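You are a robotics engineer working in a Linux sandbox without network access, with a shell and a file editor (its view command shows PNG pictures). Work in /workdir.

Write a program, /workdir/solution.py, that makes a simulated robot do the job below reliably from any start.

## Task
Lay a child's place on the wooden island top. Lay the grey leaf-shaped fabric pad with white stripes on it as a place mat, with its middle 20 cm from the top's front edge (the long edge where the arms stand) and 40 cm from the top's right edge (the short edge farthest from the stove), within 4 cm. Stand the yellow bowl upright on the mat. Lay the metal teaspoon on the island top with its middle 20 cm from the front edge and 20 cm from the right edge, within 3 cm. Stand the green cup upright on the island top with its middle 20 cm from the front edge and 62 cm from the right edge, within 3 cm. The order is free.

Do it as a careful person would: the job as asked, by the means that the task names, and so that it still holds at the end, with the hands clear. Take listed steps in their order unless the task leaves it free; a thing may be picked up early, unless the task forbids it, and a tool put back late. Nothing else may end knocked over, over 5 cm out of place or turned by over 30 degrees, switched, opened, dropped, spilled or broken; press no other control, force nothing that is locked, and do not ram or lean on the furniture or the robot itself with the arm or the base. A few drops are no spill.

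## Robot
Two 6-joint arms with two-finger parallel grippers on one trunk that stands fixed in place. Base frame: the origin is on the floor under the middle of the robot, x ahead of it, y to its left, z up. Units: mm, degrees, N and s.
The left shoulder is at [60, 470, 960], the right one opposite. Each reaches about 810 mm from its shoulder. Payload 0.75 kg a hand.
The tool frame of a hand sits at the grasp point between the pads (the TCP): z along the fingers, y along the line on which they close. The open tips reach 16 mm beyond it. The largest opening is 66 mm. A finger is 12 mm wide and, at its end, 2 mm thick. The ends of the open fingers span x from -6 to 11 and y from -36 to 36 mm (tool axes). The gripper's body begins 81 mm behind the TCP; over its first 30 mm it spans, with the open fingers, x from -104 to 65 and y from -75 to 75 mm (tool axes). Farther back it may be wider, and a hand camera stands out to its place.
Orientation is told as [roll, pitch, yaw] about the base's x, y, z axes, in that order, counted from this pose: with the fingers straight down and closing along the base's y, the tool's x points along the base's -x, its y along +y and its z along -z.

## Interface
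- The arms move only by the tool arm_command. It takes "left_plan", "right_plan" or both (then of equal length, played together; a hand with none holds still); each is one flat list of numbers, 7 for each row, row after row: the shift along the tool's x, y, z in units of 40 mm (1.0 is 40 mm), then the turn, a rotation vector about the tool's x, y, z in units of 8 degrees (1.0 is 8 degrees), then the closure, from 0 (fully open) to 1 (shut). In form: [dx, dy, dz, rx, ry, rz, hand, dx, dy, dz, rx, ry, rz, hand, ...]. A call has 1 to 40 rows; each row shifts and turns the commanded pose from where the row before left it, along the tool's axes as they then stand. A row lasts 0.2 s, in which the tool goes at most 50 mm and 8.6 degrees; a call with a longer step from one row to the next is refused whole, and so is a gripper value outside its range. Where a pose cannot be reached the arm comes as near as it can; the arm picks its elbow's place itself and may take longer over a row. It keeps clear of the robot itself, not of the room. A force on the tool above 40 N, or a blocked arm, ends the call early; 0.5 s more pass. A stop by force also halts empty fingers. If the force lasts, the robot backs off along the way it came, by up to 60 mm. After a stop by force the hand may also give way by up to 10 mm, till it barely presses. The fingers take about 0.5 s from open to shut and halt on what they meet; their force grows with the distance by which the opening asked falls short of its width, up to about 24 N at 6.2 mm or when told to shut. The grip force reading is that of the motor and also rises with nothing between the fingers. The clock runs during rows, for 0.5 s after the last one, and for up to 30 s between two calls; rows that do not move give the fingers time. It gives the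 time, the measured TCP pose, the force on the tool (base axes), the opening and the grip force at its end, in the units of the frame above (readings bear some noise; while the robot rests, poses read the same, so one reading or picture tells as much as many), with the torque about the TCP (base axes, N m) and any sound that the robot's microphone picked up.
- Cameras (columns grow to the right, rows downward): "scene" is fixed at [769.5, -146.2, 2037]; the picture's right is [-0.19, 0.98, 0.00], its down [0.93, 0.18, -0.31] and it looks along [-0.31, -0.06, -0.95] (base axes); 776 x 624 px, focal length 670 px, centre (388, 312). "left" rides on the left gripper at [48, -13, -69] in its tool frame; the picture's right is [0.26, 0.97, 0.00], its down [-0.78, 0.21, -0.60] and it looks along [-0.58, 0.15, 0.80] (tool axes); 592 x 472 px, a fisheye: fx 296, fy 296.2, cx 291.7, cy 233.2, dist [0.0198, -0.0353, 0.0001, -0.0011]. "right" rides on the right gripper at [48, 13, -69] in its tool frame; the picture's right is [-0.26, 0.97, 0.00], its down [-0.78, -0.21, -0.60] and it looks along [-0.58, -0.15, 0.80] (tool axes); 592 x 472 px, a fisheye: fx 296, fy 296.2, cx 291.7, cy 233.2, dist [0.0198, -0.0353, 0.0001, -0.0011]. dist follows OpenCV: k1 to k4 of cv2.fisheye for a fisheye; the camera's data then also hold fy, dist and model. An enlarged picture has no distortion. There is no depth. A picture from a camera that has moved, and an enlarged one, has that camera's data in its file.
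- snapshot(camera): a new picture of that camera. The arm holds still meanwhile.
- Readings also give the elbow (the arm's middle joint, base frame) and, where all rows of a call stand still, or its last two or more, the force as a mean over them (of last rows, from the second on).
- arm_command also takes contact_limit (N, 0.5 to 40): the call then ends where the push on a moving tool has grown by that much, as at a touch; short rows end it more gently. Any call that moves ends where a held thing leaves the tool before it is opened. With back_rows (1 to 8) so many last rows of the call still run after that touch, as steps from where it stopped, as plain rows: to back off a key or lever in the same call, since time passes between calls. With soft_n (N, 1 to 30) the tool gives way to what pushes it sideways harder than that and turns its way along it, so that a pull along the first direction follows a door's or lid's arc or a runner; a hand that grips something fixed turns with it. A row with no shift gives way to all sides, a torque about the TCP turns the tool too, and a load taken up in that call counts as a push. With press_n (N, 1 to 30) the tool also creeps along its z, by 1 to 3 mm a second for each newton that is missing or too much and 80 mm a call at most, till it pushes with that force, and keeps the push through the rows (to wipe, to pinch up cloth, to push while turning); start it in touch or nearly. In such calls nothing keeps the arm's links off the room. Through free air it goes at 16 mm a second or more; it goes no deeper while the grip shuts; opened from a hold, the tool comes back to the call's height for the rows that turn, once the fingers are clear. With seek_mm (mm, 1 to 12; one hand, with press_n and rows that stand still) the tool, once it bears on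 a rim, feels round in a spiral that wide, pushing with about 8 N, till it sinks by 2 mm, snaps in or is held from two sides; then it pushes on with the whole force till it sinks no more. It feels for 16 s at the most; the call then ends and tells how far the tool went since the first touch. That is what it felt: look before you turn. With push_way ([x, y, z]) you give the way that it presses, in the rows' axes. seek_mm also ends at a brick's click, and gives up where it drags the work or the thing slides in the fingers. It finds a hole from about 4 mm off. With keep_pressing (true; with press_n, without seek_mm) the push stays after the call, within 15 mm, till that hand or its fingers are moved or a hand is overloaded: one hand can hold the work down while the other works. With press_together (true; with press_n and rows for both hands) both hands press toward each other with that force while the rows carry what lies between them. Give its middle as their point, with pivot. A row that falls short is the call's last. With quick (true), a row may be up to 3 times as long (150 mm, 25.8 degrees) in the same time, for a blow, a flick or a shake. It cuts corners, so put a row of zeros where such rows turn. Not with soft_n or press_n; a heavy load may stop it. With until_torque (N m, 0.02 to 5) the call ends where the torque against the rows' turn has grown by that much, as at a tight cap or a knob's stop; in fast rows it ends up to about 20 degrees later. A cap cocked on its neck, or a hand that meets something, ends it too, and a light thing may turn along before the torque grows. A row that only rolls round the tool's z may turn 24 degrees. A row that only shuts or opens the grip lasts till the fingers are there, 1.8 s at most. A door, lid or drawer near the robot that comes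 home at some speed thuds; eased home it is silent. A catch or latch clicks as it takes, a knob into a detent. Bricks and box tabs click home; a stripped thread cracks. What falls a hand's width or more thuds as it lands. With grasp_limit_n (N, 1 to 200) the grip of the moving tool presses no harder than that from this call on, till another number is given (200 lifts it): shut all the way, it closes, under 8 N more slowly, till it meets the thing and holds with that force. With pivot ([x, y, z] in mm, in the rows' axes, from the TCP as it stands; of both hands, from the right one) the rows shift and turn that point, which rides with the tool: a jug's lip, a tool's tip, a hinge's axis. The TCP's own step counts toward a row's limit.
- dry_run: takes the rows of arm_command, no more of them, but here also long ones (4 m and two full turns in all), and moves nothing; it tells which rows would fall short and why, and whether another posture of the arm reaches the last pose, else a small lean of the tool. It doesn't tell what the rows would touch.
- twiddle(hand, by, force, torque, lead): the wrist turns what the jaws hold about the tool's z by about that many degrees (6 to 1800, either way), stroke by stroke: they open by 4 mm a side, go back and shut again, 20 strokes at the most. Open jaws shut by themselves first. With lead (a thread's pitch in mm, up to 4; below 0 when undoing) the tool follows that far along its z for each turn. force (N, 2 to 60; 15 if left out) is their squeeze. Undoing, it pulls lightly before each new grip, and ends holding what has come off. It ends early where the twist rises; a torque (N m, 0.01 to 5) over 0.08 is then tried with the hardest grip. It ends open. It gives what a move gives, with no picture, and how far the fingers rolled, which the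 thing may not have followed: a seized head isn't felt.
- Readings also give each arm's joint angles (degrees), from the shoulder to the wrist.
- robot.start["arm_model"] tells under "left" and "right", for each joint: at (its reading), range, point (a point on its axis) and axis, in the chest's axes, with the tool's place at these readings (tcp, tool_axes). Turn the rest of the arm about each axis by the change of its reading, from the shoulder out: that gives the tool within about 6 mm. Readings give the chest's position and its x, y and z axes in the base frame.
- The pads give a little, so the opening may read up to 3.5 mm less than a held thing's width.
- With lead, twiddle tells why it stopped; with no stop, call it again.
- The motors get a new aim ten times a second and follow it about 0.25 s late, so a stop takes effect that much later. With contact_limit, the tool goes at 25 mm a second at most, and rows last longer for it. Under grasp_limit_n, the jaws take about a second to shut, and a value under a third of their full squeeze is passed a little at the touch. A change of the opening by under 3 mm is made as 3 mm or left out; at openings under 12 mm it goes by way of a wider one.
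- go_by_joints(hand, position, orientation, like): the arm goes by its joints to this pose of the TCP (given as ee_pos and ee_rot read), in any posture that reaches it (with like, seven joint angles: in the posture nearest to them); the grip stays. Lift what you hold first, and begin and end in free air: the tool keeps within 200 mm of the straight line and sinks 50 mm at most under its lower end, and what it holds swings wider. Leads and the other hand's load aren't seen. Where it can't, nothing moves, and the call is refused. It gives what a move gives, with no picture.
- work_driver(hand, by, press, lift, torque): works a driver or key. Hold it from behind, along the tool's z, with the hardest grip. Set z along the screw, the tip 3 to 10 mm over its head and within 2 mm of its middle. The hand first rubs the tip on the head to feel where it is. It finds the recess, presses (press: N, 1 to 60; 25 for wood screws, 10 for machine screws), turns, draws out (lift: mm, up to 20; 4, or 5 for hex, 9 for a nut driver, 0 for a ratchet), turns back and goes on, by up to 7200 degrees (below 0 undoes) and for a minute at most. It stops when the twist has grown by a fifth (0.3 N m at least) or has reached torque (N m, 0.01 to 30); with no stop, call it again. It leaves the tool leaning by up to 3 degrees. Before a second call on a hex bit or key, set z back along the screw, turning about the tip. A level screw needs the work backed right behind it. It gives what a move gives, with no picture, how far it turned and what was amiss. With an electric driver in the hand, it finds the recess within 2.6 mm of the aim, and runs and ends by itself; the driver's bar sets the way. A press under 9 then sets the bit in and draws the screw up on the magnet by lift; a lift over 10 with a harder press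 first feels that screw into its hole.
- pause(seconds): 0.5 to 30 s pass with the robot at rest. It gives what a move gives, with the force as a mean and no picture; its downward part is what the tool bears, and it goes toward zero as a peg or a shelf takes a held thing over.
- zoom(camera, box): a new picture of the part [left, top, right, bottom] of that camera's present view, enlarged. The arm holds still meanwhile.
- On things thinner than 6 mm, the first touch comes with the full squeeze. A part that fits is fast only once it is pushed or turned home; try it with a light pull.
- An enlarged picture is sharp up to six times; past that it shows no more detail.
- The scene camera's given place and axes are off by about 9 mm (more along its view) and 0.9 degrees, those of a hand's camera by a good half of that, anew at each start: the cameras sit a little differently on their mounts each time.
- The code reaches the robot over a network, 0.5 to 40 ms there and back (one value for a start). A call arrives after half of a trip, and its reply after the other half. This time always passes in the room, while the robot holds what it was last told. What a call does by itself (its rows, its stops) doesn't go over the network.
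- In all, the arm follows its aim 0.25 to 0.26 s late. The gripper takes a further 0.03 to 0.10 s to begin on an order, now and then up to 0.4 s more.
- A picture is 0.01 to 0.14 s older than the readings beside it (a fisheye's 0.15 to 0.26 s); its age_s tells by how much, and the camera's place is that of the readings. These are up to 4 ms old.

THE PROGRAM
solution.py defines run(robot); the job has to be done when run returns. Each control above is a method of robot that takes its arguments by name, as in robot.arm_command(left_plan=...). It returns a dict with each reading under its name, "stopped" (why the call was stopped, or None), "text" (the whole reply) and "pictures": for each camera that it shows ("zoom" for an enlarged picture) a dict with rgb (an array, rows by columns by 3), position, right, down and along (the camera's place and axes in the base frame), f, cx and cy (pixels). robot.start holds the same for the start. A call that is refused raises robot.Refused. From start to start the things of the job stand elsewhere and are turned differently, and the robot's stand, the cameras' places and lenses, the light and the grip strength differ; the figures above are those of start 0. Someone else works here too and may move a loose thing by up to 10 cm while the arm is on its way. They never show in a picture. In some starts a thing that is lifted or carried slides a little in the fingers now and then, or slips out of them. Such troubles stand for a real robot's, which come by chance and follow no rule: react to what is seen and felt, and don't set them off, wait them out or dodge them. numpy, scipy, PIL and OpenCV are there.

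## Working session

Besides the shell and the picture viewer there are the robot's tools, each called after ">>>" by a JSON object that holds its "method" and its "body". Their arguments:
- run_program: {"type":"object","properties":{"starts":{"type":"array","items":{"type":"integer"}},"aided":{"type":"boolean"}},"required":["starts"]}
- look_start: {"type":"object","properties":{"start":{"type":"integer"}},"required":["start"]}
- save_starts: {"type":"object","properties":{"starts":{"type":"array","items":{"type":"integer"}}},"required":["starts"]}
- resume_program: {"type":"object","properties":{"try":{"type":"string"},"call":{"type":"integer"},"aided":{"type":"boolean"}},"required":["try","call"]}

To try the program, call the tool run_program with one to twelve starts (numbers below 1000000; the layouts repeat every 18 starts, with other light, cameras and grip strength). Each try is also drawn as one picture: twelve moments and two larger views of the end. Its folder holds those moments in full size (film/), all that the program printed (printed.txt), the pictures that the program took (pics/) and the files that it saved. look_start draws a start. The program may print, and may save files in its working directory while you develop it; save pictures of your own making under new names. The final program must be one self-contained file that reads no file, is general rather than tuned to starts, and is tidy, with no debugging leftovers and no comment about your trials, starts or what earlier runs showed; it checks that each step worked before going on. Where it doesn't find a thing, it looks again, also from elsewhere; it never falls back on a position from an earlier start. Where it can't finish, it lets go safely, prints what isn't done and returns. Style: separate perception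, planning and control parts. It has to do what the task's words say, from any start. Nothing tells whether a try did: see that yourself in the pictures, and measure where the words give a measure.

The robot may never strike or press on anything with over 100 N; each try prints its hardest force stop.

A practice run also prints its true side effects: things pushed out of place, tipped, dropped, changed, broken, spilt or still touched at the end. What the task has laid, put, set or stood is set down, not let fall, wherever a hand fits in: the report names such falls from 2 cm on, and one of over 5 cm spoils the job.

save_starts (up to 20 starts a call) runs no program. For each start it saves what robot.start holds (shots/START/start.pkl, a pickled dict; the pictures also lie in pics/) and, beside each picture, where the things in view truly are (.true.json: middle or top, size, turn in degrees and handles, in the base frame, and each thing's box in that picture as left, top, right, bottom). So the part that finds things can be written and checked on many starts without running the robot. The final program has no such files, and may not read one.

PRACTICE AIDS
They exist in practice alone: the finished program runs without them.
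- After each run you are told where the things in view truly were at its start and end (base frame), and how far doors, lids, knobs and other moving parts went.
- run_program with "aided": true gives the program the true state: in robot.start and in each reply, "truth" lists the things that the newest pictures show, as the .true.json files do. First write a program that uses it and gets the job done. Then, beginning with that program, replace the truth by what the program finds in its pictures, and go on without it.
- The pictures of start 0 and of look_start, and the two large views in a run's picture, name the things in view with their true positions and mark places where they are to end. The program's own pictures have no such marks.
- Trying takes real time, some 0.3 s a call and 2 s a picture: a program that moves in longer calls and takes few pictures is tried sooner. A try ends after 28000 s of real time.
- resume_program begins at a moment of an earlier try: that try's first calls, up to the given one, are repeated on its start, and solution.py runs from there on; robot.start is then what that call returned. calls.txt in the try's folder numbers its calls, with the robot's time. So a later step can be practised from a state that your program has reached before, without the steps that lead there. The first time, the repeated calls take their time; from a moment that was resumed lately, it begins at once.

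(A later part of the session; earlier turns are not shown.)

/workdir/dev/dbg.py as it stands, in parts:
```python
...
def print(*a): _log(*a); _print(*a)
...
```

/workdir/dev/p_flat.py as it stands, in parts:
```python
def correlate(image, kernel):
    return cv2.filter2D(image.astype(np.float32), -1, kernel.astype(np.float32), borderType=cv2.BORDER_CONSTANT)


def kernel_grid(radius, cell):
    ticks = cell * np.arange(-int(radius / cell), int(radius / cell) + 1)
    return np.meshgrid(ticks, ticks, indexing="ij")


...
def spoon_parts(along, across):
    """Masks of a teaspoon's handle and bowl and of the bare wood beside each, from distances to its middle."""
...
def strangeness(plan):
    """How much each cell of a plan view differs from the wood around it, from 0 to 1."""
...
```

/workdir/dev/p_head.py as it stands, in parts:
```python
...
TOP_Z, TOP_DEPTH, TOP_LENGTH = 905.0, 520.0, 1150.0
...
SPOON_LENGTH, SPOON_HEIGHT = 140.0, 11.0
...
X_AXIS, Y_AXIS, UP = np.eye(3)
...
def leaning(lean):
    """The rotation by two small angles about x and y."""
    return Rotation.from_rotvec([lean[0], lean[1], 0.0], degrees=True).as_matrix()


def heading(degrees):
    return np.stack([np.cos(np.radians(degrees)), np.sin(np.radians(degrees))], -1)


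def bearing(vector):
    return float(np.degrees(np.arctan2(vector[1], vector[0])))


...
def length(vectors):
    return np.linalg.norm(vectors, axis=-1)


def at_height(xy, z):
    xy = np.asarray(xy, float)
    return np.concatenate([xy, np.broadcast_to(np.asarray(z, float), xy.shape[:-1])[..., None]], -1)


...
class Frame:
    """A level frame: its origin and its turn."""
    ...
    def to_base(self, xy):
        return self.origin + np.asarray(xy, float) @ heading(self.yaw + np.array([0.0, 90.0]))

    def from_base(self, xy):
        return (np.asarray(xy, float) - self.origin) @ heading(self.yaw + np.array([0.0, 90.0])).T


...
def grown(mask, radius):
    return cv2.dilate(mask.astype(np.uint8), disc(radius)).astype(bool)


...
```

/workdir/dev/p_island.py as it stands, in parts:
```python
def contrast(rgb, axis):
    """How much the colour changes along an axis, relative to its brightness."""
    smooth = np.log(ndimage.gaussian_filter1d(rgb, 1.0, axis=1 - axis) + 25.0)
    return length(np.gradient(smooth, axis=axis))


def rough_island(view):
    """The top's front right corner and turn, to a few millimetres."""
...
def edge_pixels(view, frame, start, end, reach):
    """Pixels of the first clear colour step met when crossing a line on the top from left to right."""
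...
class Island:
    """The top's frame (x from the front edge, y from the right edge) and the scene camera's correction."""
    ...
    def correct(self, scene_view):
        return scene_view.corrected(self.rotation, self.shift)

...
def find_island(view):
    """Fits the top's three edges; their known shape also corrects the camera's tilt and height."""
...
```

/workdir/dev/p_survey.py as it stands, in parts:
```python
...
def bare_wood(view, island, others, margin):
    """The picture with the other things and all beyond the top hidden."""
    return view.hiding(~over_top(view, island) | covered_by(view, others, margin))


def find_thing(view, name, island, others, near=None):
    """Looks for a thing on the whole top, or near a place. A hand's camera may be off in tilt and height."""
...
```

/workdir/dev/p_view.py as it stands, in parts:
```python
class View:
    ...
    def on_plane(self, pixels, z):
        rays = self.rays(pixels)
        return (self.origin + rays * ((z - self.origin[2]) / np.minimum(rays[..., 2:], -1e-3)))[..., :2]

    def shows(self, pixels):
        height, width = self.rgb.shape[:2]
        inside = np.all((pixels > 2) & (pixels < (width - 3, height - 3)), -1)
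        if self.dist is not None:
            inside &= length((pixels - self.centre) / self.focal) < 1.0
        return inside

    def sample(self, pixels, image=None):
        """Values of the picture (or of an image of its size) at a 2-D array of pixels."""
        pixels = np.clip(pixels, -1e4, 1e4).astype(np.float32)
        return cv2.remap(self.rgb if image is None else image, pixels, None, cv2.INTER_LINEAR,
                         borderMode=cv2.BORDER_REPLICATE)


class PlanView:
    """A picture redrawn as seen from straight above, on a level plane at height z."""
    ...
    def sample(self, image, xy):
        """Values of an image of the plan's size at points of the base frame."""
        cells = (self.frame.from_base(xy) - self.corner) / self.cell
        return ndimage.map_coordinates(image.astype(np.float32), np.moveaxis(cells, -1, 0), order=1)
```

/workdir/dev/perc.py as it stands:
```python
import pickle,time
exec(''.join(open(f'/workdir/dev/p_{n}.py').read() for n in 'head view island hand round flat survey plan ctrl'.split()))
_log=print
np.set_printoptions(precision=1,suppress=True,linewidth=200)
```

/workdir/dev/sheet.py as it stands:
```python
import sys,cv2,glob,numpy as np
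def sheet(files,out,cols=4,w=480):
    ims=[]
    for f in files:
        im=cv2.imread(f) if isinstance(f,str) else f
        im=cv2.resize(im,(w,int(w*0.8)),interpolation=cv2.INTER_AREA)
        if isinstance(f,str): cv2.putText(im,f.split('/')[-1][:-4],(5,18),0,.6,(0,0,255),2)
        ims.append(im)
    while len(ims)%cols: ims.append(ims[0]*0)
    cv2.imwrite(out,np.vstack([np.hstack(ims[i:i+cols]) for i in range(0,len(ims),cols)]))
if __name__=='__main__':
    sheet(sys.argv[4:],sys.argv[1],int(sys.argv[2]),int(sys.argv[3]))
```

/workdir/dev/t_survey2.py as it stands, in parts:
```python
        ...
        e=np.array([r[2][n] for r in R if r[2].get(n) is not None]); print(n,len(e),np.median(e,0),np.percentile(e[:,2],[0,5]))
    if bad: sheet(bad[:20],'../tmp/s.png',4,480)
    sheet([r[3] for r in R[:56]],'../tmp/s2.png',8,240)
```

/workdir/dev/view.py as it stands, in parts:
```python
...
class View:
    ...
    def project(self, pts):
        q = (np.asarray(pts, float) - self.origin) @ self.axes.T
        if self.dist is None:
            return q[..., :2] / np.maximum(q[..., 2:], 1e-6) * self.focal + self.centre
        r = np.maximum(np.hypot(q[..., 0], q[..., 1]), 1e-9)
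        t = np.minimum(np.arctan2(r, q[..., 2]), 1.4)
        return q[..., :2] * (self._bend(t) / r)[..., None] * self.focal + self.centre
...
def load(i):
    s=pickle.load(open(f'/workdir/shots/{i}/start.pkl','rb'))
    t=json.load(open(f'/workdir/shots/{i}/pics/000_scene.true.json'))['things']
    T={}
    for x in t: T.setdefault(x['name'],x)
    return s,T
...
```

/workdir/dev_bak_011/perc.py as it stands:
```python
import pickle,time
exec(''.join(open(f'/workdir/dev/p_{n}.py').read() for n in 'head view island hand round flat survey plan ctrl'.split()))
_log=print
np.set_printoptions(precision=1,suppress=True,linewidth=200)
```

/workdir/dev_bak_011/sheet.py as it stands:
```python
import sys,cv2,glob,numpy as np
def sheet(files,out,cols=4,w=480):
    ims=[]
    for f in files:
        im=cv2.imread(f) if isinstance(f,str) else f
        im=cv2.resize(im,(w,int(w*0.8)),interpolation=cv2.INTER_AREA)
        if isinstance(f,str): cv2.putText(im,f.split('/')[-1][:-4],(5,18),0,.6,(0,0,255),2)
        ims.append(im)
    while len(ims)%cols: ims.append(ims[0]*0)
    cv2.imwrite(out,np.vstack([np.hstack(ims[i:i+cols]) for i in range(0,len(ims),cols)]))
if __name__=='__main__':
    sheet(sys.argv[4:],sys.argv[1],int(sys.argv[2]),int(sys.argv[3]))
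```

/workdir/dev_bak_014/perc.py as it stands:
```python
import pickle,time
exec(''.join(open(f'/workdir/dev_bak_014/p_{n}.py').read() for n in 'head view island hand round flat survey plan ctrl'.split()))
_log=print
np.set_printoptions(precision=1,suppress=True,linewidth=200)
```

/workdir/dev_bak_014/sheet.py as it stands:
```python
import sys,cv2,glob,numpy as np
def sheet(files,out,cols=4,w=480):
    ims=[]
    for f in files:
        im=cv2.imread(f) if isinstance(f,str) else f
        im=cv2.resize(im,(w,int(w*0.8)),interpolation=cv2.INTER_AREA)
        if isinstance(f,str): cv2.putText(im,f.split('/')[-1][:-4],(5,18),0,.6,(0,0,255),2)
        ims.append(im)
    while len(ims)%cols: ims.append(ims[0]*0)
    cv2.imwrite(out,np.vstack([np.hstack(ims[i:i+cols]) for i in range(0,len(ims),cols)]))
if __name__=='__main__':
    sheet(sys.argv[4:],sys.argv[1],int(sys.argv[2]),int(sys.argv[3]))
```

View /workdir/tmp/s.png

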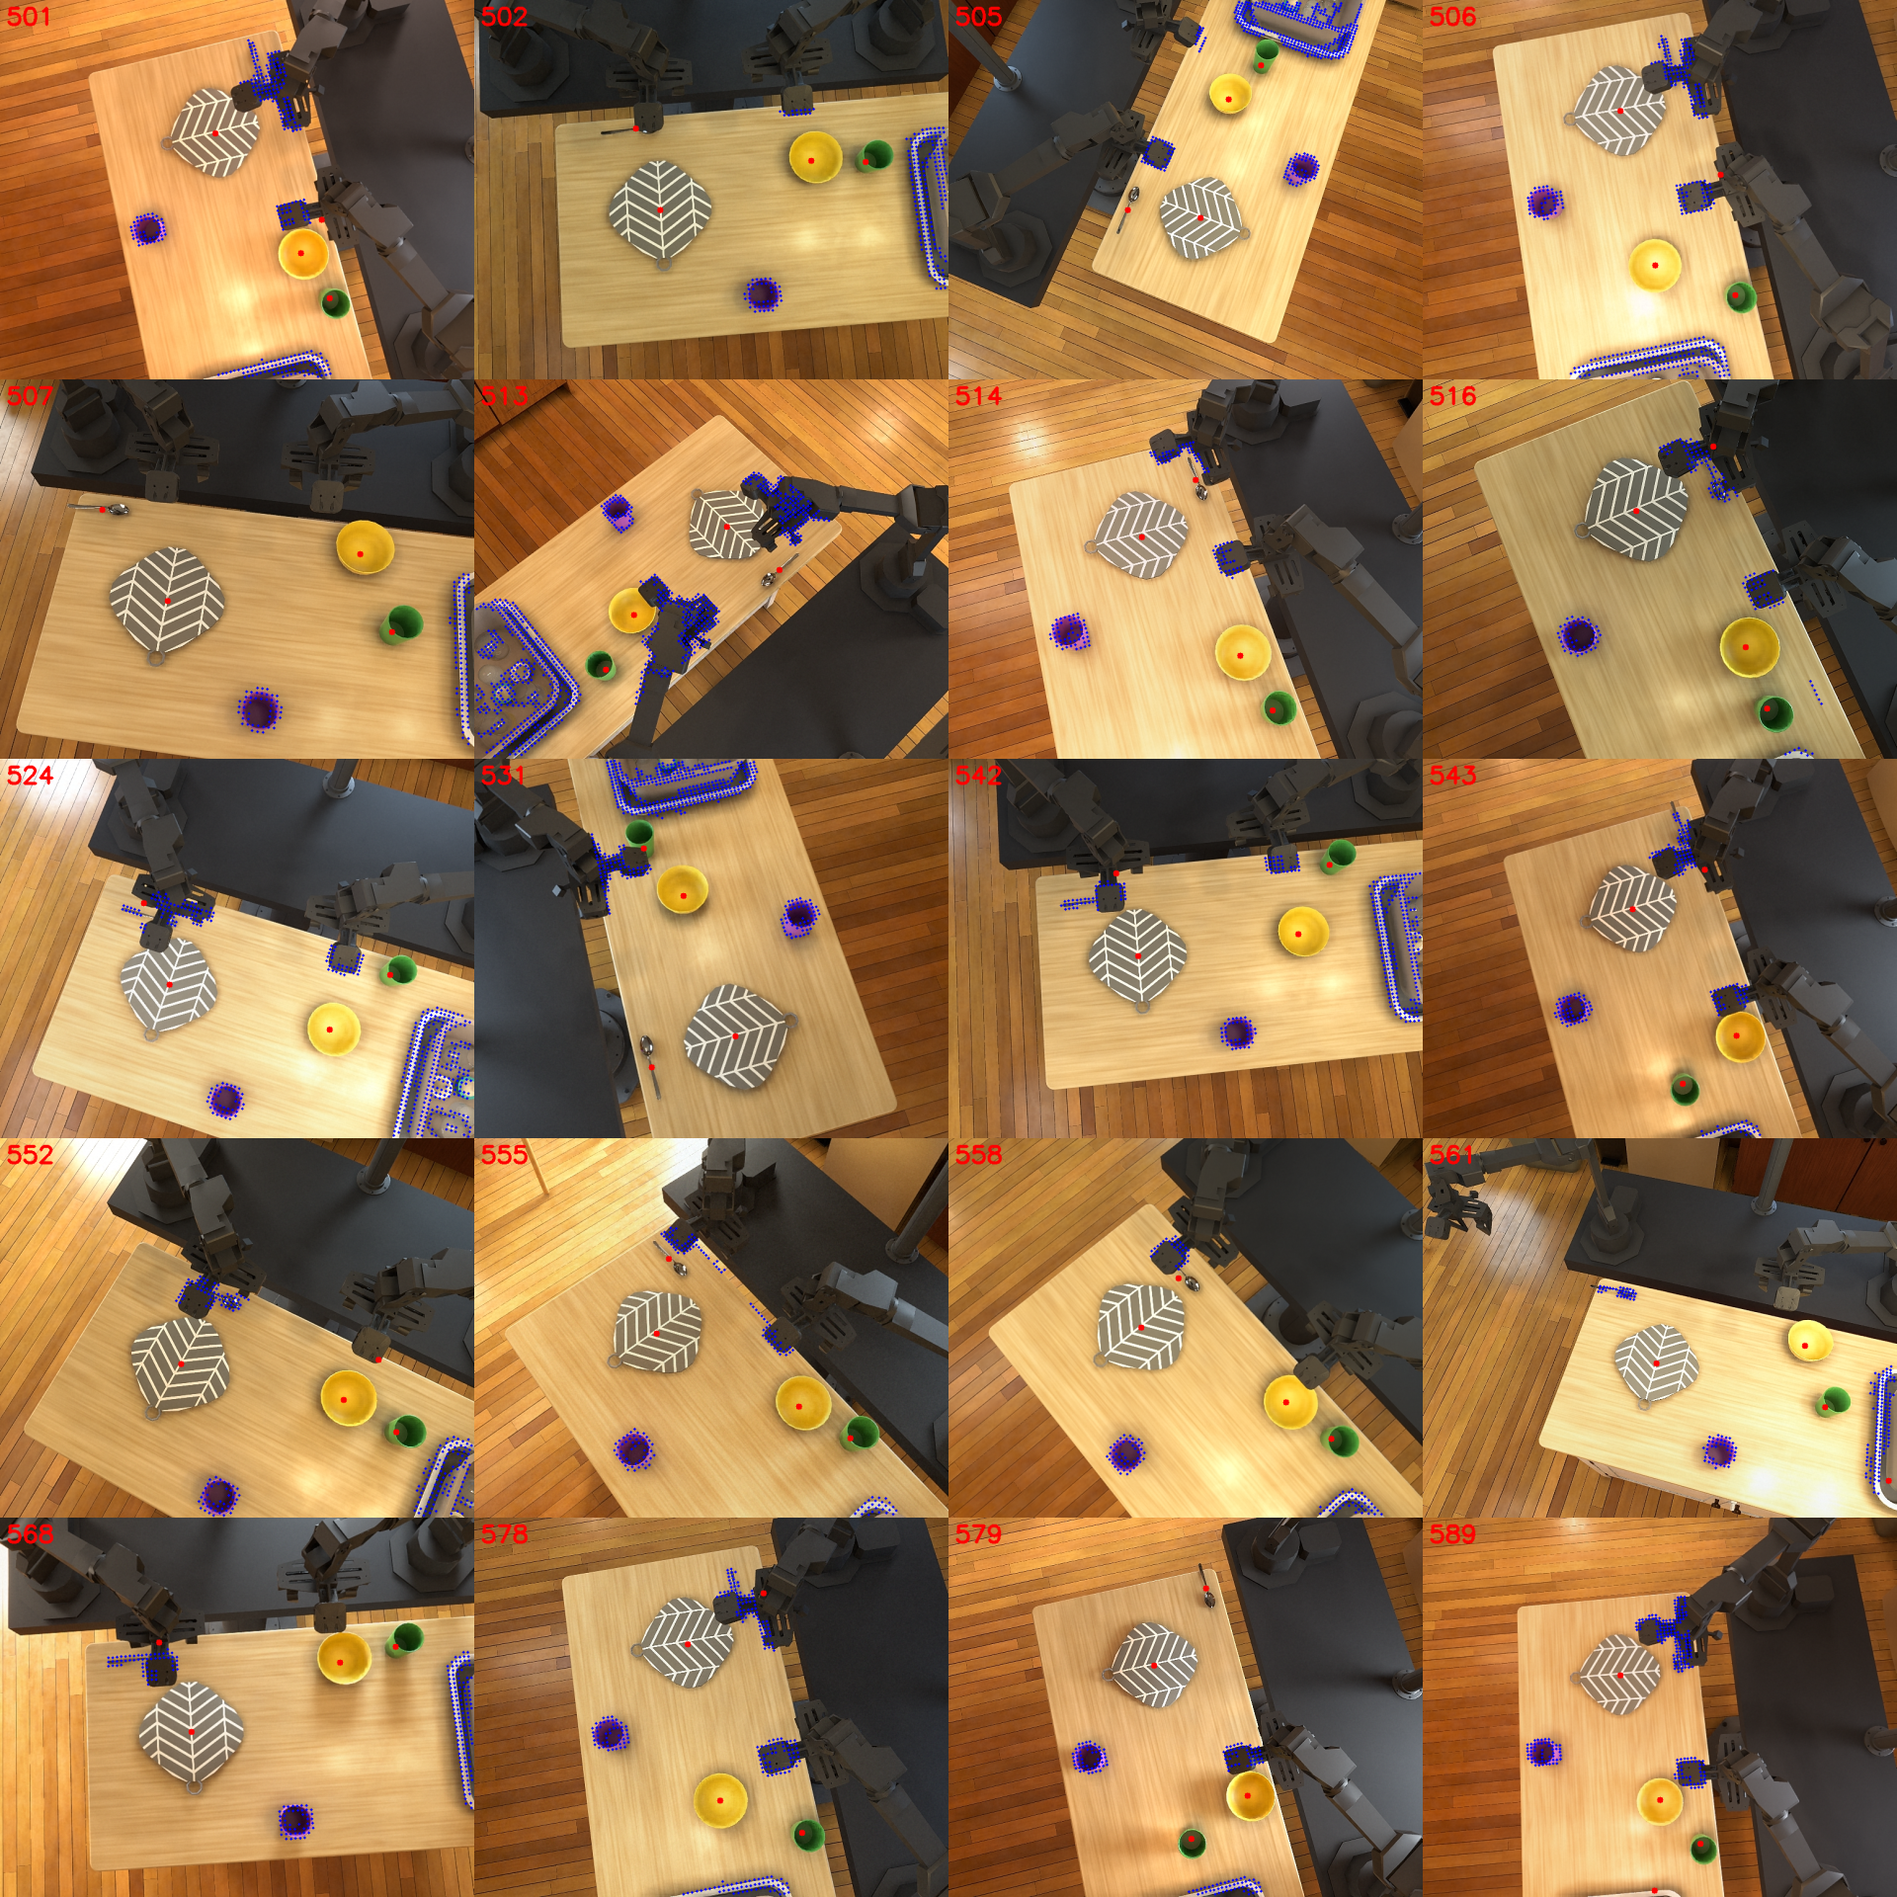

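```bash
cd /workdir/dev; cat > t_ring.py <<'EOF'
import os; os.environ['OMP_NUM_THREADS']='1'; os.environ['OPENBLAS_NUM_THREADS']='1'
exec(open('perc.py').read())
cv2.setNumThreads(1)
from view import load
from multiprocessing import Pool
def maps(view,frame,xr,yr,yaws):
    plan=PlanView(view,frame,*np.add((xr,yr),(-80,80)),TOP_Z+SPOON_HEIGHT,2.); image=strangeness(plan); x,y=kernel_grid(80.,2.); inner=(slice(40,-40),)*2
    B=0
    for yaw in yaws:
        c,s=heading(yaw-frame.yaw); al,ac=c*x+s*y,c*y-s*x
        h,b,w,a=spoon_parts(al,ac); ring=grown(h|w,13)&~grown(h|w,4)
        h,b,w,a,ring=map(averaging,(h,b,w,a,ring))
        sc=np.sqrt(np.maximum(correlate(image,h-b),0)*np.maximum(correlate(image,w-a),0)); r=correlate(image,ring)
        B=np.maximum(B,np.array([sc,sc*(1-r),sc-r,sc*(1-r)**2]))
    return plan.xy[inner],B[:,40:-40,40:-40]
def one(i):
    s,T=load(i); v=View(s['pictures']['scene']); isl=find_island(v); v=isl.correct(v); c=np.array(T['island top']['top'][:2])-(260,400)
    things={}
    for n in('mat','bowl','cup'): things[n]=find_thing(v,n,isl,things)
    xy,B=maps(bare_wood(v,isl,things,4.),isl.frame,(0,520),(0,1150),range(0,360,10))
    loc=isl.frame.from_base(xy); t=np.array(T['teaspoon']['centre'][:2])-c
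    D=length(loc-t); far=(loc[...,1]>760)|(loc[...,0]>330)
    return i,(B*(D<15)).max((1,2)),(B*far).max((1,2))
if __name__=='__main__':
    R=Pool().map(one,[*range(58),*range(500,600)]); pickle.dump(R,open('ring.pkl','wb'))
    hidden={16,20,51,501,502,506,516,524,542,543,552,555,558,568,578,589,596}
    R=[r for r in R if r[0] not in hidden]; t=np.array([r[1] for r in R]); f=np.array([r[2] for r in R]); np.set_printoptions(precision=2)
    for k in range(4):
        o=np.argsort(t[:,k]-f[:,k])[:6]; print(k,'true',np.percentile(t[:,k],[0,3,10,50]),'false',np.percentile(f[:,k],[50,90,97,100]),'gap',(t-f)[o,k],[R[j][0] for j in o])
EOF
time python3 t_ring.py
```

```text
0 true [0.46 0.51 0.57 0.68] false [0.39 0.46 0.48 0.51] gap [-0.    0.02  0.05  0.06  0.07  0.09] [561, 507, 53, 579, 41, 39]
1 true [0.37 0.45 0.5  0.61] false [0.31 0.37 0.39 0.42] gap [0.05 0.06 0.09 0.09 0.1  0.11] [53, 41, 13, 579, 503, 39]
2 true [0.25 0.36 0.43 0.58] false [0.19 0.3  0.33 0.37] gap [0.07 0.07 0.11 0.11 0.12 0.12] [41, 53, 13, 503, 579, 569]
3 true [0.29 0.36 0.42 0.55] false [0.24 0.32 0.35 0.38] gap [0.04 0.05 0.06 0.07 0.08 0.09] [41, 53, 503, 13, 569, 579]
real	2m9.672s
user	4m4.848s
sys	0m4.789s
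```

```bash
cd /workdir/dev; cat > t_isl.py <<'EOF'
exec(open('perc.py').read())
import sys
from view import load
from sheet import sheet
ims=[]
for i in map(int,sys.argv[1:]):
    s,T=load(i); v=View(s['pictures']['scene']); c=np.array(T['island top']['top'][:2])-(260,400)
    r=rough_island(v); isl=find_island(v); print(i,'rough',r.origin-c,r.yaw,'fit',isl.frame.origin-c,isl.frame.yaw,Rotation.from_matrix(isl.rotation).as_rotvec(degrees=True),isl.shift,v.origin)
    im=s['pictures']['scene']['rgb'][...,::-1].copy(); f=isl.correct(v)
    box=[(0,1150),(0,0),(520,0),(520,1150)]
    cv2.polylines(im,[v.project(at_height(r.to_base(box),TOP_Z)).round().astype(np.int32)],False,(0,200,0),1)
    cv2.polylines(im,[f.project(at_height(isl.frame.to_base(box),TOP_Z)).round().astype(np.int32)],False,(0,0,255),1)
    for a,b in (((0, 900), (0, 30)), ((TOP_DEPTH, 30), (TOP_DEPTH, 900)), ((30, 0), (TOP_DEPTH - 30, 0))):
        for q in edge_pixels(v,r,a,b,28.): cv2.circle(im,tuple(q.round().astype(int)),2,(255,0,0),-1)
    ims.append(im)
sheet(ims,'../tmp/s.png',2,776)
EOF
python3 t_isl.py 555 513 516 505
```

```text
555 rough [-25.  10.] 0.0 fit [-1.4 79.9] -0.5863330469960826 [ 2.8 -0.8  0. ] [-0.  -0.  -1.6] [ 642.5  219.2 1907.1]
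513 rough [ 9.8 -5.5] 1.0 fit [11.2 36.1] -0.2750507224578528 [ 1.3 -0.2  0. ] [0.  0.  2.4] [  45.3  246.8 2224.6]
516 rough [-2.6 -0.4] -1.0 fit [ 5.8 -8.5] -0.6066298193998906 [-0.3 -0.2  0. ] [-0.  -0.  -5.6] [ 549.4   81.6 1963.1]
505 rough [1.7 1.2] 1.0 fit [ 2.1 -2.2] 0.8315067969750042 [-0. -0.  0.] [ -0.   -0.  -10.4] [ 543.6 -348.8 1923.5]
```

View /workdir/tmp/s.png

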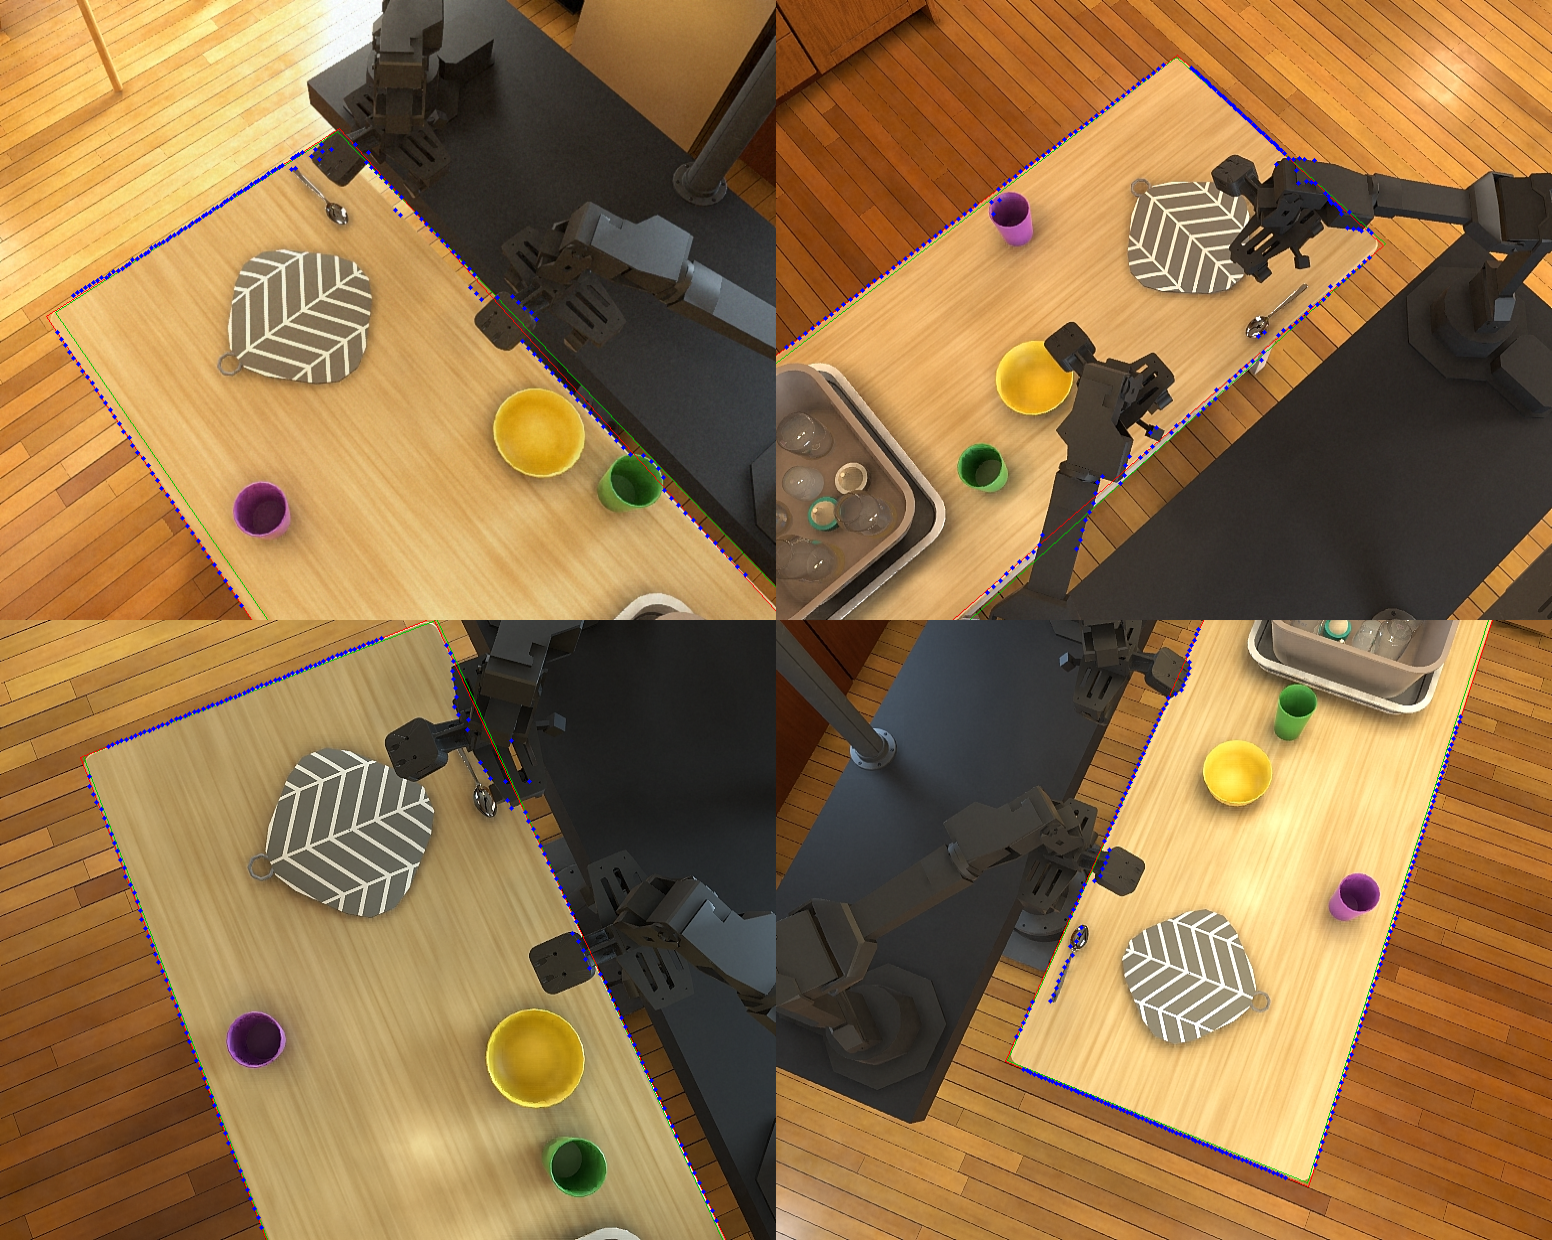

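```bash
cd /workdir/dev; ls ../runs/016_start108/pics | head -5; cat > mk_isl.py <<'EOF'
import os; os.environ['OMP_NUM_THREADS']='1'; os.environ['OPENBLAS_NUM_THREADS']='1'
exec(open('perc.py').read())
cv2.setNumThreads(1)
import glob,json
from view import load
from multiprocessing import Pool
TN={'mat':'pot holder','bowl':'toddler bowl','cup':'toddler cup'}
def get(k):
    if isinstance(k,int): s,T=load(k); return s['pictures']['scene'],T
    f=sorted(glob.glob(k+'/pics/003_scene.png'))[0]; j=json.load(open(f[:-4]+'.json')); j['rgb']=cv2.imread(f)[...,::-1].copy()
    return j,load(int(k.split('start')[1])%18)[1]
def one(k):
    p,T=get(k); v=View(p); r=rough_island(v); isl=find_island(v); f=isl.correct(v); c=np.array(T['island top']['top'][:2])-(260,400); th={}
    for n in TN: th[n]=find_thing(f,n,isl,th)
    return k,r,c,np.array([f.project(th[n].foot) for n in TN]),np.array([np.array(T[TN[n]]['centre'][:2])-c-((13,0) if n=='mat' else 0) for n in TN])
if __name__=='__main__':
    K=[*range(58),*range(500,600)]+[d for d in sorted(glob.glob('../runs/01[1-9]_*')) if glob.glob(d+'/pics/003_scene.png')]
    R=Pool().map(one,K); pickle.dump([(k,r.origin,r.yaw,c,px,t) for k,r,c,px,t in R],open('isl.pkl','wb')); print(len(R))
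EOF
time python3 mk_isl.py
```

```text
000_left.json
000_left.png
000_right.json
000_right.png
000_scene.json
158
real	1m14.108s
user	2m19.628s
sys	0m3.801s
```

```bash
cd /workdir/dev; ls ../runs/016_start108/pics | head -20; ls ../runs/012_start10/pics | head -14; cat ../runs/016_start108/pics/$(ls ../runs/016_start108/pics | sed -n 7p)
```

```text
000_left.json
000_left.png
000_right.json
000_right.png
000_scene.json
000_scene.png
004_scene.json
004_scene.png
007_right.json
007_right.png
009_right.json
009_right.png
023_scene.json
023_scene.png
026_left.json
026_left.png
028_left.json
028_left.png
030_left.json
030_left.png
000_left.json
000_left.png
000_right.json
000_right.png
000_scene.json
000_scene.png
004_scene.json
004_scene.png
007_right.json
007_right.png
009_right.json
009_right.png
021_scene.json
021_scene.png
{"position": [618.9, 44.0, 1961.7], "right": [-0.7098, 0.7044, 0.0], "down": [0.6851, 0.6904, -0.2324], "along": [-0.1637, -0.1649, -0.9726], "f": 735.7, "cx": 388.0, "cy": 312.0, "age_s": 0.019}
```

```bash
cd /workdir/dev; sed -i 's/003_scene/004_scene/g' mk_isl.py; time python3 mk_isl.py; cat > t_isl2.py <<'EOF'
exec(open('mk_isl.py').read().split('def one')[0])
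import sys
LINES = (((0, 900), (0, 30)), ((TOP_DEPTH, 30), (TOP_DEPTH, 900)), ((30, 0), (TOP_DEPTH - 30, 0)))
def unpack(p): return Island(Frame(p[:2], p[2]), leaning(p[3:5]), p[5] * UP)
def misses(view,p, edges):
    island = unpack(p); fixed = island.correct(view)
    return [island.frame.from_base(fixed.on_plane(pixels, TOP_Z))[:, axis] - value for pixels, (axis, value) in zip(edges, ((0, 0.0), (0, TOP_DEPTH), (1, 0.0)))]
def edges_of(view,p,reach):
    island=unpack(p); return [edge_pixels(island.correct(view), island.frame, a, b, reach) for a,b in LINES]
def fit(view,frame,hard):
    p = np.array([*frame.origin, frame.yaw, 0.0, 0.0, 0.0])
    for reach, scale in ((28.0, 2.0), (16.0, 1.0), (8.0, 0.5)):
        edges=edges_of(view,p,reach)
        def res(p):
            r=0.4*np.concatenate(misses(view,p,edges)); pr=p[3:]/(0.7,0.7,15.)
            if hard: return np.concatenate([np.sign(r)*scale*np.sqrt(np.log1p((r/scale)**2)),hard*pr])
            return np.concatenate([r,pr])
        p = least_squares(res, p, loss="linear" if hard else "cauchy", f_scale=scale, x_scale=(10, 10, 1, 1, 1, 10)).x
    return p
def score(view,p): return [int(np.sum(np.abs(m)<2.5)) for m in misses(view,p,edges_of(view,p,28.))]
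def one(a):
    k,o,yaw,c,px,t=a; v=View(get(k)[0]); out=[]
    for hard in (0,0.5,1.0):
        ps=[fit(v,Frame(o+(dx,0),yaw),hard) for dx in(0,20,-20)]; sc=[score(v,p) for p in ps]
        for j in (0,int(np.argmax(np.sum(sc,1)))):
            isl=unpack(ps[j]); f=isl.correct(v); e=isl.frame.from_base(f.on_plane(px,TOP_Z))-t
            out.append([length(e).max(),length(isl.frame.to_base(t)-t-c).max(),*sc[j]])
    return out
if __name__=='__main__':
    D=pickle.load(open('isl.pkl','rb')); R=np.array(Pool().map(one,D)); pickle.dump(R,open('isl_r.pkl','wb'))
    parked=np.array([not isinstance(d[0],int) for d in D])
    for k in range(6):
        o=np.argsort(-R[:,k,0])[:6]
        print(k,'in frame',np.percentile(R[:,k,0],[50,90,98,100]),'parked',np.percentile(R[parked,k,0],[50,90,100]),'abs',np.percentile(R[:,k,1],[50,90,98,100]),'min inl',R[:,k,2:].min(0),[(str(D[j][0])[-12:],round(R[j,k,0])) for j in o])
EOF
time python3 t_isl2.py
```

```text
220
0 in frame [ 3.4  5.3  7.  34.6] parked [3.2 5.  6.5] abs [11.1 21.3 34.6 79.5] min inl [25.  0.  9.] [('555', 35), ('513', 10), ('531', 10), ('505', 8), ('593', 7), ('26', 7)]
1 in frame [ 3.3  5.6  8.1 34.5] parked [3.3 5.4 6.5] abs [11.1 22.3 36.2 79.7] min inl [25.  0. 10.] [('555', 34), ('513', 10), ('531', 10), ('586', 9), ('505', 8), ('514', 8)]
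2 in frame [ 3.3  5.4  7.9 72.7] parked [3.2 5.3 6.4] abs [ 10.7  21.1  32.7 206.2] min inl [12.  0.  9.] [('45', 73), ('555', 33), ('531', 10), ('513', 8), ('505', 8), ('514', 8)]
3 in frame [ 3.3  5.3  7.4 33.2] parked [3.2 5.3 6.5] abs [10.9 20.9 29.6 70.5] min inl [23.  0. 10.] [('555', 33), ('531', 10), ('513', 8), ('505', 8), ('514', 8), ('26', 7)]
4 in frame [ 3.3  5.5  7.2 30.8] parked [3.2 5.  6.8] abs [11.5 21.8 31.8 57.1] min inl [22.  0.  9.] [('555', 31), ('531', 10), ('505', 8), ('513', 8), ('26', 7), ('514', 7)]
5 in frame [ 3.3  5.6  7.2 30.8] parked [3.2 5.6 6.8] abs [11.3 21.8 32.6 57.1] min inl [22.  0. 10.] [('555', 31), ('531', 9), ('505', 8), ('514', 8), ('26', 7), ('577', 7)]
real	1m46.229s
user	3m21.378s
sys	0m5.598s

real	0m49.223s
user	1m34.324s
sys	0m0.888s
```

```bash
cd /workdir/dev; cat > t_isl3.py <<'EOF'
exec(open('t_isl2.py').read().split('def one')[0] if False else open('t_isl2.py').read().split('\ndef one')[0])
from sheet import sheet
D={d[0]:d for d in pickle.load(open('isl.pkl','rb'))}; ims=[]
for k in (555,45):
    _,o,yaw,c,px,t=D[k]; v=View(get(k)[0])
    for dx in(0,20,-20,35):
        p=fit(v,Frame(o+(dx,0),yaw),1.0); print(k,dx,p-np.r_[c,0,0,0,0],score(v,p))
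    isl=unpack(p); plan=PlanView(v,Frame(c),(-90,90),(-60,1000),TOP_Z,0.7); im=plan.rgb[...,::-1].astype(np.uint8).copy(); ims.append(im.copy())
    for q in edge_pixels(v,Frame(c),(0,900),(0,30),28.):
        xy=(v.on_plane(q,TOP_Z)-c-(-90,-60))/0.7; cv2.circle(im,(int(xy[1]),int(xy[0])),2,(255,0,0),-1)
    ims.append(im)
cv2.imwrite('../tmp/s.png',np.vstack(ims))
EOF
python3 t_isl3.py
```

```text
555 0 [-4.7 57.7 -0.8  1.8 -0.7 -5. ] [22, 37, 54]
555 20 [-5.2 56.9 -0.8  1.7 -0.7 -5.9] [22, 37, 51]
555 -20 [-22.   11.    0.1   0.1  -0.1  -1.8] [21, 0, 53]
555 35 [-7.7 -9.  -0.1 -0.4 -0.1  8.7] [33, 39, 56]
45 0 [ -7.  -19.5   0.    0.2  -0.1   8. ] [35, 58, 47]
45 20 [ -6.9 -21.2   0.    0.1  -0.1   7.6] [34, 60, 47]
45 -20 [ -7.9 -18.3  -0.    0.2  -0.1   8.1] [34, 58, 47]
45 35 [-10.3 -39.    2.3  -0.6   2.2  -3.5] [11, 0, 45]
```

View /workdir/tmp/s.png

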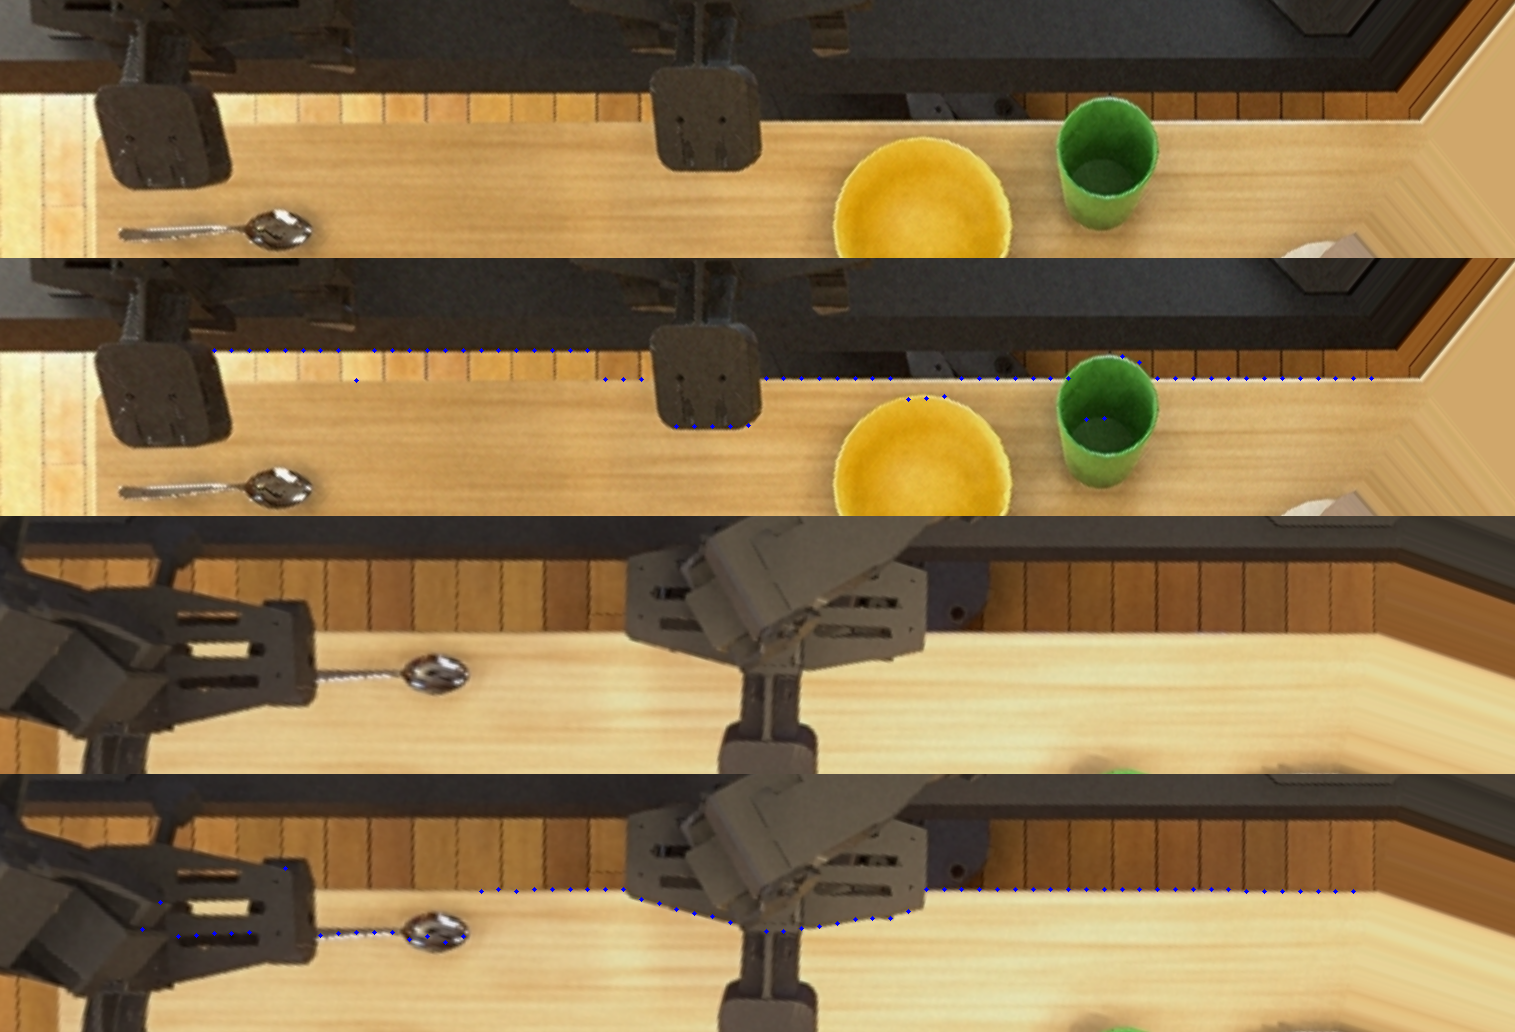

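```bash
cd /workdir/dev; cat > t_isl4.py <<'EOF'
exec(open('t_isl2.py').read().split('\ndef one')[0])
def edge_pixels(view, frame, start, end, reach):
    line = np.linspace(start, end, 350)
    outward = heading(bearing(line[-1] - line[0]) - 90.0)
    offsets = np.arange(-reach, reach + 0.1, 1.0)
    pixels = view.project(at_height(frame.to_base(line[:, None] + offsets[:, None] * outward), TOP_Z))
    strength = contrast(ndimage.uniform_filter1d(view.sample(pixels), SM, axis=0), 1)[::5]
    pixels = pixels[::5]
    beyond = np.arange(len(offsets)) - (strength > THR).argmax(1)[:, None]
    found = pixels[np.arange(len(pixels)), (strength * (beyond >= 0) * (beyond < 6)).argmax(1)]
    return found[view.shows(pixels).all(1) & (strength.max(1) > THR)]
VAR=[(0.11,5),(0.08,5),(0.06,5),(0.045,7)]
def one(a):
    global THR,SM
    k,o,yaw,c,px,t=a; v=View(get(k)[0]); out=[]
    for THR,SM in VAR:
        r=[]
        for dx in(0,18,-18,36,-36):
            p=fit(v,Frame(o+(dx,0),yaw),1.0); sc=score(v,p); isl=unpack(p); e=length(isl.frame.from_base(isl.correct(v).on_plane(px,TOP_Z))-t).max()
            r.append([e,length(isl.frame.to_base(t)-t-c).max(),sum(sc)-np.sum((p[3:]/(.7,.7,15))**2),*sc])
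        out.append(r)
    return out
if __name__=='__main__':
    D=pickle.load(open('isl.pkl','rb')); R=np.array(Pool().map(one,D)); pickle.dump(R,open('isl_r.pkl','wb'))
    for k,var in enumerate(VAR):
        A=R[:,k]; B=A[np.arange(len(A)),A[...,2].argmax(1)]; margin=(A[...,2]*(A[...,0]<12)).max(1)-(A[...,2]*(A[...,0]>=12)).max(1)
        print(var,'first',np.percentile(A[:,0,0],[50,98,100]),'best',np.percentile(B[:,0],[50,90,98,100]),'abs',np.percentile(B[:,1],[50,90,98,100]),'inl',np.percentile(B[:,3:],[0,5],axis=0).ravel())
        print('   worst',[(str(D[j][0])[-12:],round(B[j,0])) for j in np.argsort(-B[:,0])[:5]],'margin',[(str(D[j][0])[-12:],round(margin[j])) for j in np.argsort(margin)[:6]])
EOF
time python3 t_isl4.py
```

```text
(0.11, 5) first [ 3.3  7.2 30.8] best [3.3 5.3 7.2 9.5] abs [11.6 21.7 30.5 32.8] inl [27.  0. 10. 37. 22. 59.]
   worst [('531', 9), ('505', 9), ('513', 9), ('577', 7), ('26', 7)] margin [('017_start122', 0), ('507', 0), ('50', 12), ('501', 16), ('7_start77777', 19), ('555', 22)]
(0.08, 5) first [ 3.4  7.1 31. ] best [3.4 5.2 7.1 9.7] abs [12.  21.6 29.9 32.8] inl [22.  0.  9. 37. 22. 60.]
   worst [('531', 10), ('505', 9), ('514', 7), ('577', 7), ('26', 7)] margin [('017_start122', 1), ('507', 8), ('50', 13), ('501', 16), ('7_start77777', 22), ('503', 23)]
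(0.06, 5) first [ 3.4  7.3 18.7] best [ 3.4  5.1  7.3 34.3] abs [11.8 21.7 31.8 36.2] inl [17.  0. 10. 31. 22. 60.]
   worst [('507', 34), ('586', 30), ('531', 10), ('505', 8), ('26', 7)] margin [('507', -9), ('586', -7), ('017_start122', 4), ('503', 5), ('537', 14), ('48', 15)]
(0.045, 7) first [ 4.5 50.1 61. ] best [ 3.9 30.2 58.7 69.8] abs [13.7 33.1 58.  73.2] inl [ 1.  0.  9. 10. 15. 58.]
   worst [('/013_start18', 70), ('503', 67), ('541', 64), ('505', 64), ('54', 60)] margin [('20', -136), ('542', -133), ('556', -129), ('592', -128), ('577', -127), ('505', -125)]
real	2m17.095s
user	4m26.412s
sys	0m1.184s
```

```bash
cd /workdir/dev; cat > t_isl5.py <<'EOF'
exec(open('t_isl2.py').read().split('\ndef one')[0])
from sheet import sheet
D=pickle.load(open('isl.pkl','rb')); R=pickle.load(open('isl_r.pkl','rb')); ims=[]
for j,d in enumerate(D):
    if str(d[0]).split('/')[-1] in('017_start122','507','50','501'):
        k,o,yaw,c,px,t=d; v=View(get(k)[0]); print(k); im=v.rgb[...,::-1].astype(np.uint8).copy()
        for n,dx in enumerate((0,18,-18,36,-36)):
            p=fit(v,Frame(o+(dx,0),yaw),1.0); print('  ',dx,p-np.r_[c,0,0,0,0],R[j,0,n]); isl=unpack(p)
            cv2.polylines(im,[isl.correct(v).project(at_height(isl.frame.to_base([(0,1150),(0,0),(520,0),(520,1150)]),TOP_Z)).round().astype(np.int32)],False,(0,0,255) if R[j,0,n,0]>12 else (0,255,0),1)
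        ims.append(im)
sheet(ims,'../tmp/s.png',2,776)
EOF
python3 t_isl5.py
```

```text
50
   0 [-17.2   6.9  -0.2  -0.3   0.1  24.8] [  1.2  17.6 138.   57.   14.   70. ]
   18 [-7.5 20.1 -0.1 -0.2  0.2 -0.2] [ 15.4  21.1 125.9  56.    0.   70. ]
   -18 [-17.1   5.6  -0.2  -0.4   0.1  24.5] [  1.1  17.1 138.   57.   14.   70. ]
   36 [37.  22.3 -0.2 -0.1  0.1 -0.9] [51.6 44.7 72.   4.   0.  68. ]
   -36 [-11.6  51.5  -0.4   0.4  -0.6 -42. ] [48.1 51.3 73.1  1.  13.  68. ]
501
   0 [-17.5  -1.8  -0.5  -0.7  -1.   25.4] [  3.8  15.8 157.2  34.   61.   68. ]
   18 [-10.7  56.4  -0.1   0.8  -0.5 -31.9] [40.7 57.2 93.8 31.   2.  67. ]
   -18 [-18.   -2.1  -0.5  -0.7  -1.   25.4] [  3.8  16.4 157.2  34.   61.   68. ]
   36 [22.6 19.9  0.2 -0.  -0.1  6.4] [54.9 30.  69.8  7.   0.  63. ]
   -36 [-41.6  37.6  -0.5  -0.7  -0.9 -54.7] [ 60.5  53.4 141.1  35.   57.   65. ]
507
   0 [ 14.3   1.3   0.2   0.3  -0.5 -15.8] [  3.3  13.5 107.2  32.    8.   69. ]
   18 [ 14.3   1.6   0.2   0.3  -0.5 -16.5] [  3.7  13.8 109.1  34.    8.   69. ]
   -18 [ 14.3   2.4   0.2   0.3  -0.5 -16.2] [  3.5  13.8 110.1  35.    8.   69. ]
   36 [ 14.    1.5   0.2   0.3  -0.5 -15.8] [  3.4  13.5 105.2  30.    8.   69. ]
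   -36 [-35.6  -6.3   0.2   0.3  -0.2   3. ] [ 41.3  38.6 109.7  43.    0.   67. ]
../runs/017_start122
   0 [-2.7 -8.2  0.  -0.5  0.5  0.6] [  2.7   8.7 125.9  66.    2.   59. ]
   18 [-1.1 -7.6  0.1 -0.5  0.4  1.6] [  3.2   7.7 127.1  66.    2.   60. ]
   -18 [-2.3 -8.3  0.  -0.5  0.5  0.4] [  2.7   8.6 124.9  66.    2.   58. ]
   36 [50.4  5.3 -0.1  0.  -0.  -0.9] [46.2 51.8 65.   4.   0.  61. ]
   -36 [-68.7 -12.   -0.   -0.5   0.7  10.3] [ 60.9  69.7 127.   63.    2.   64. ]
```

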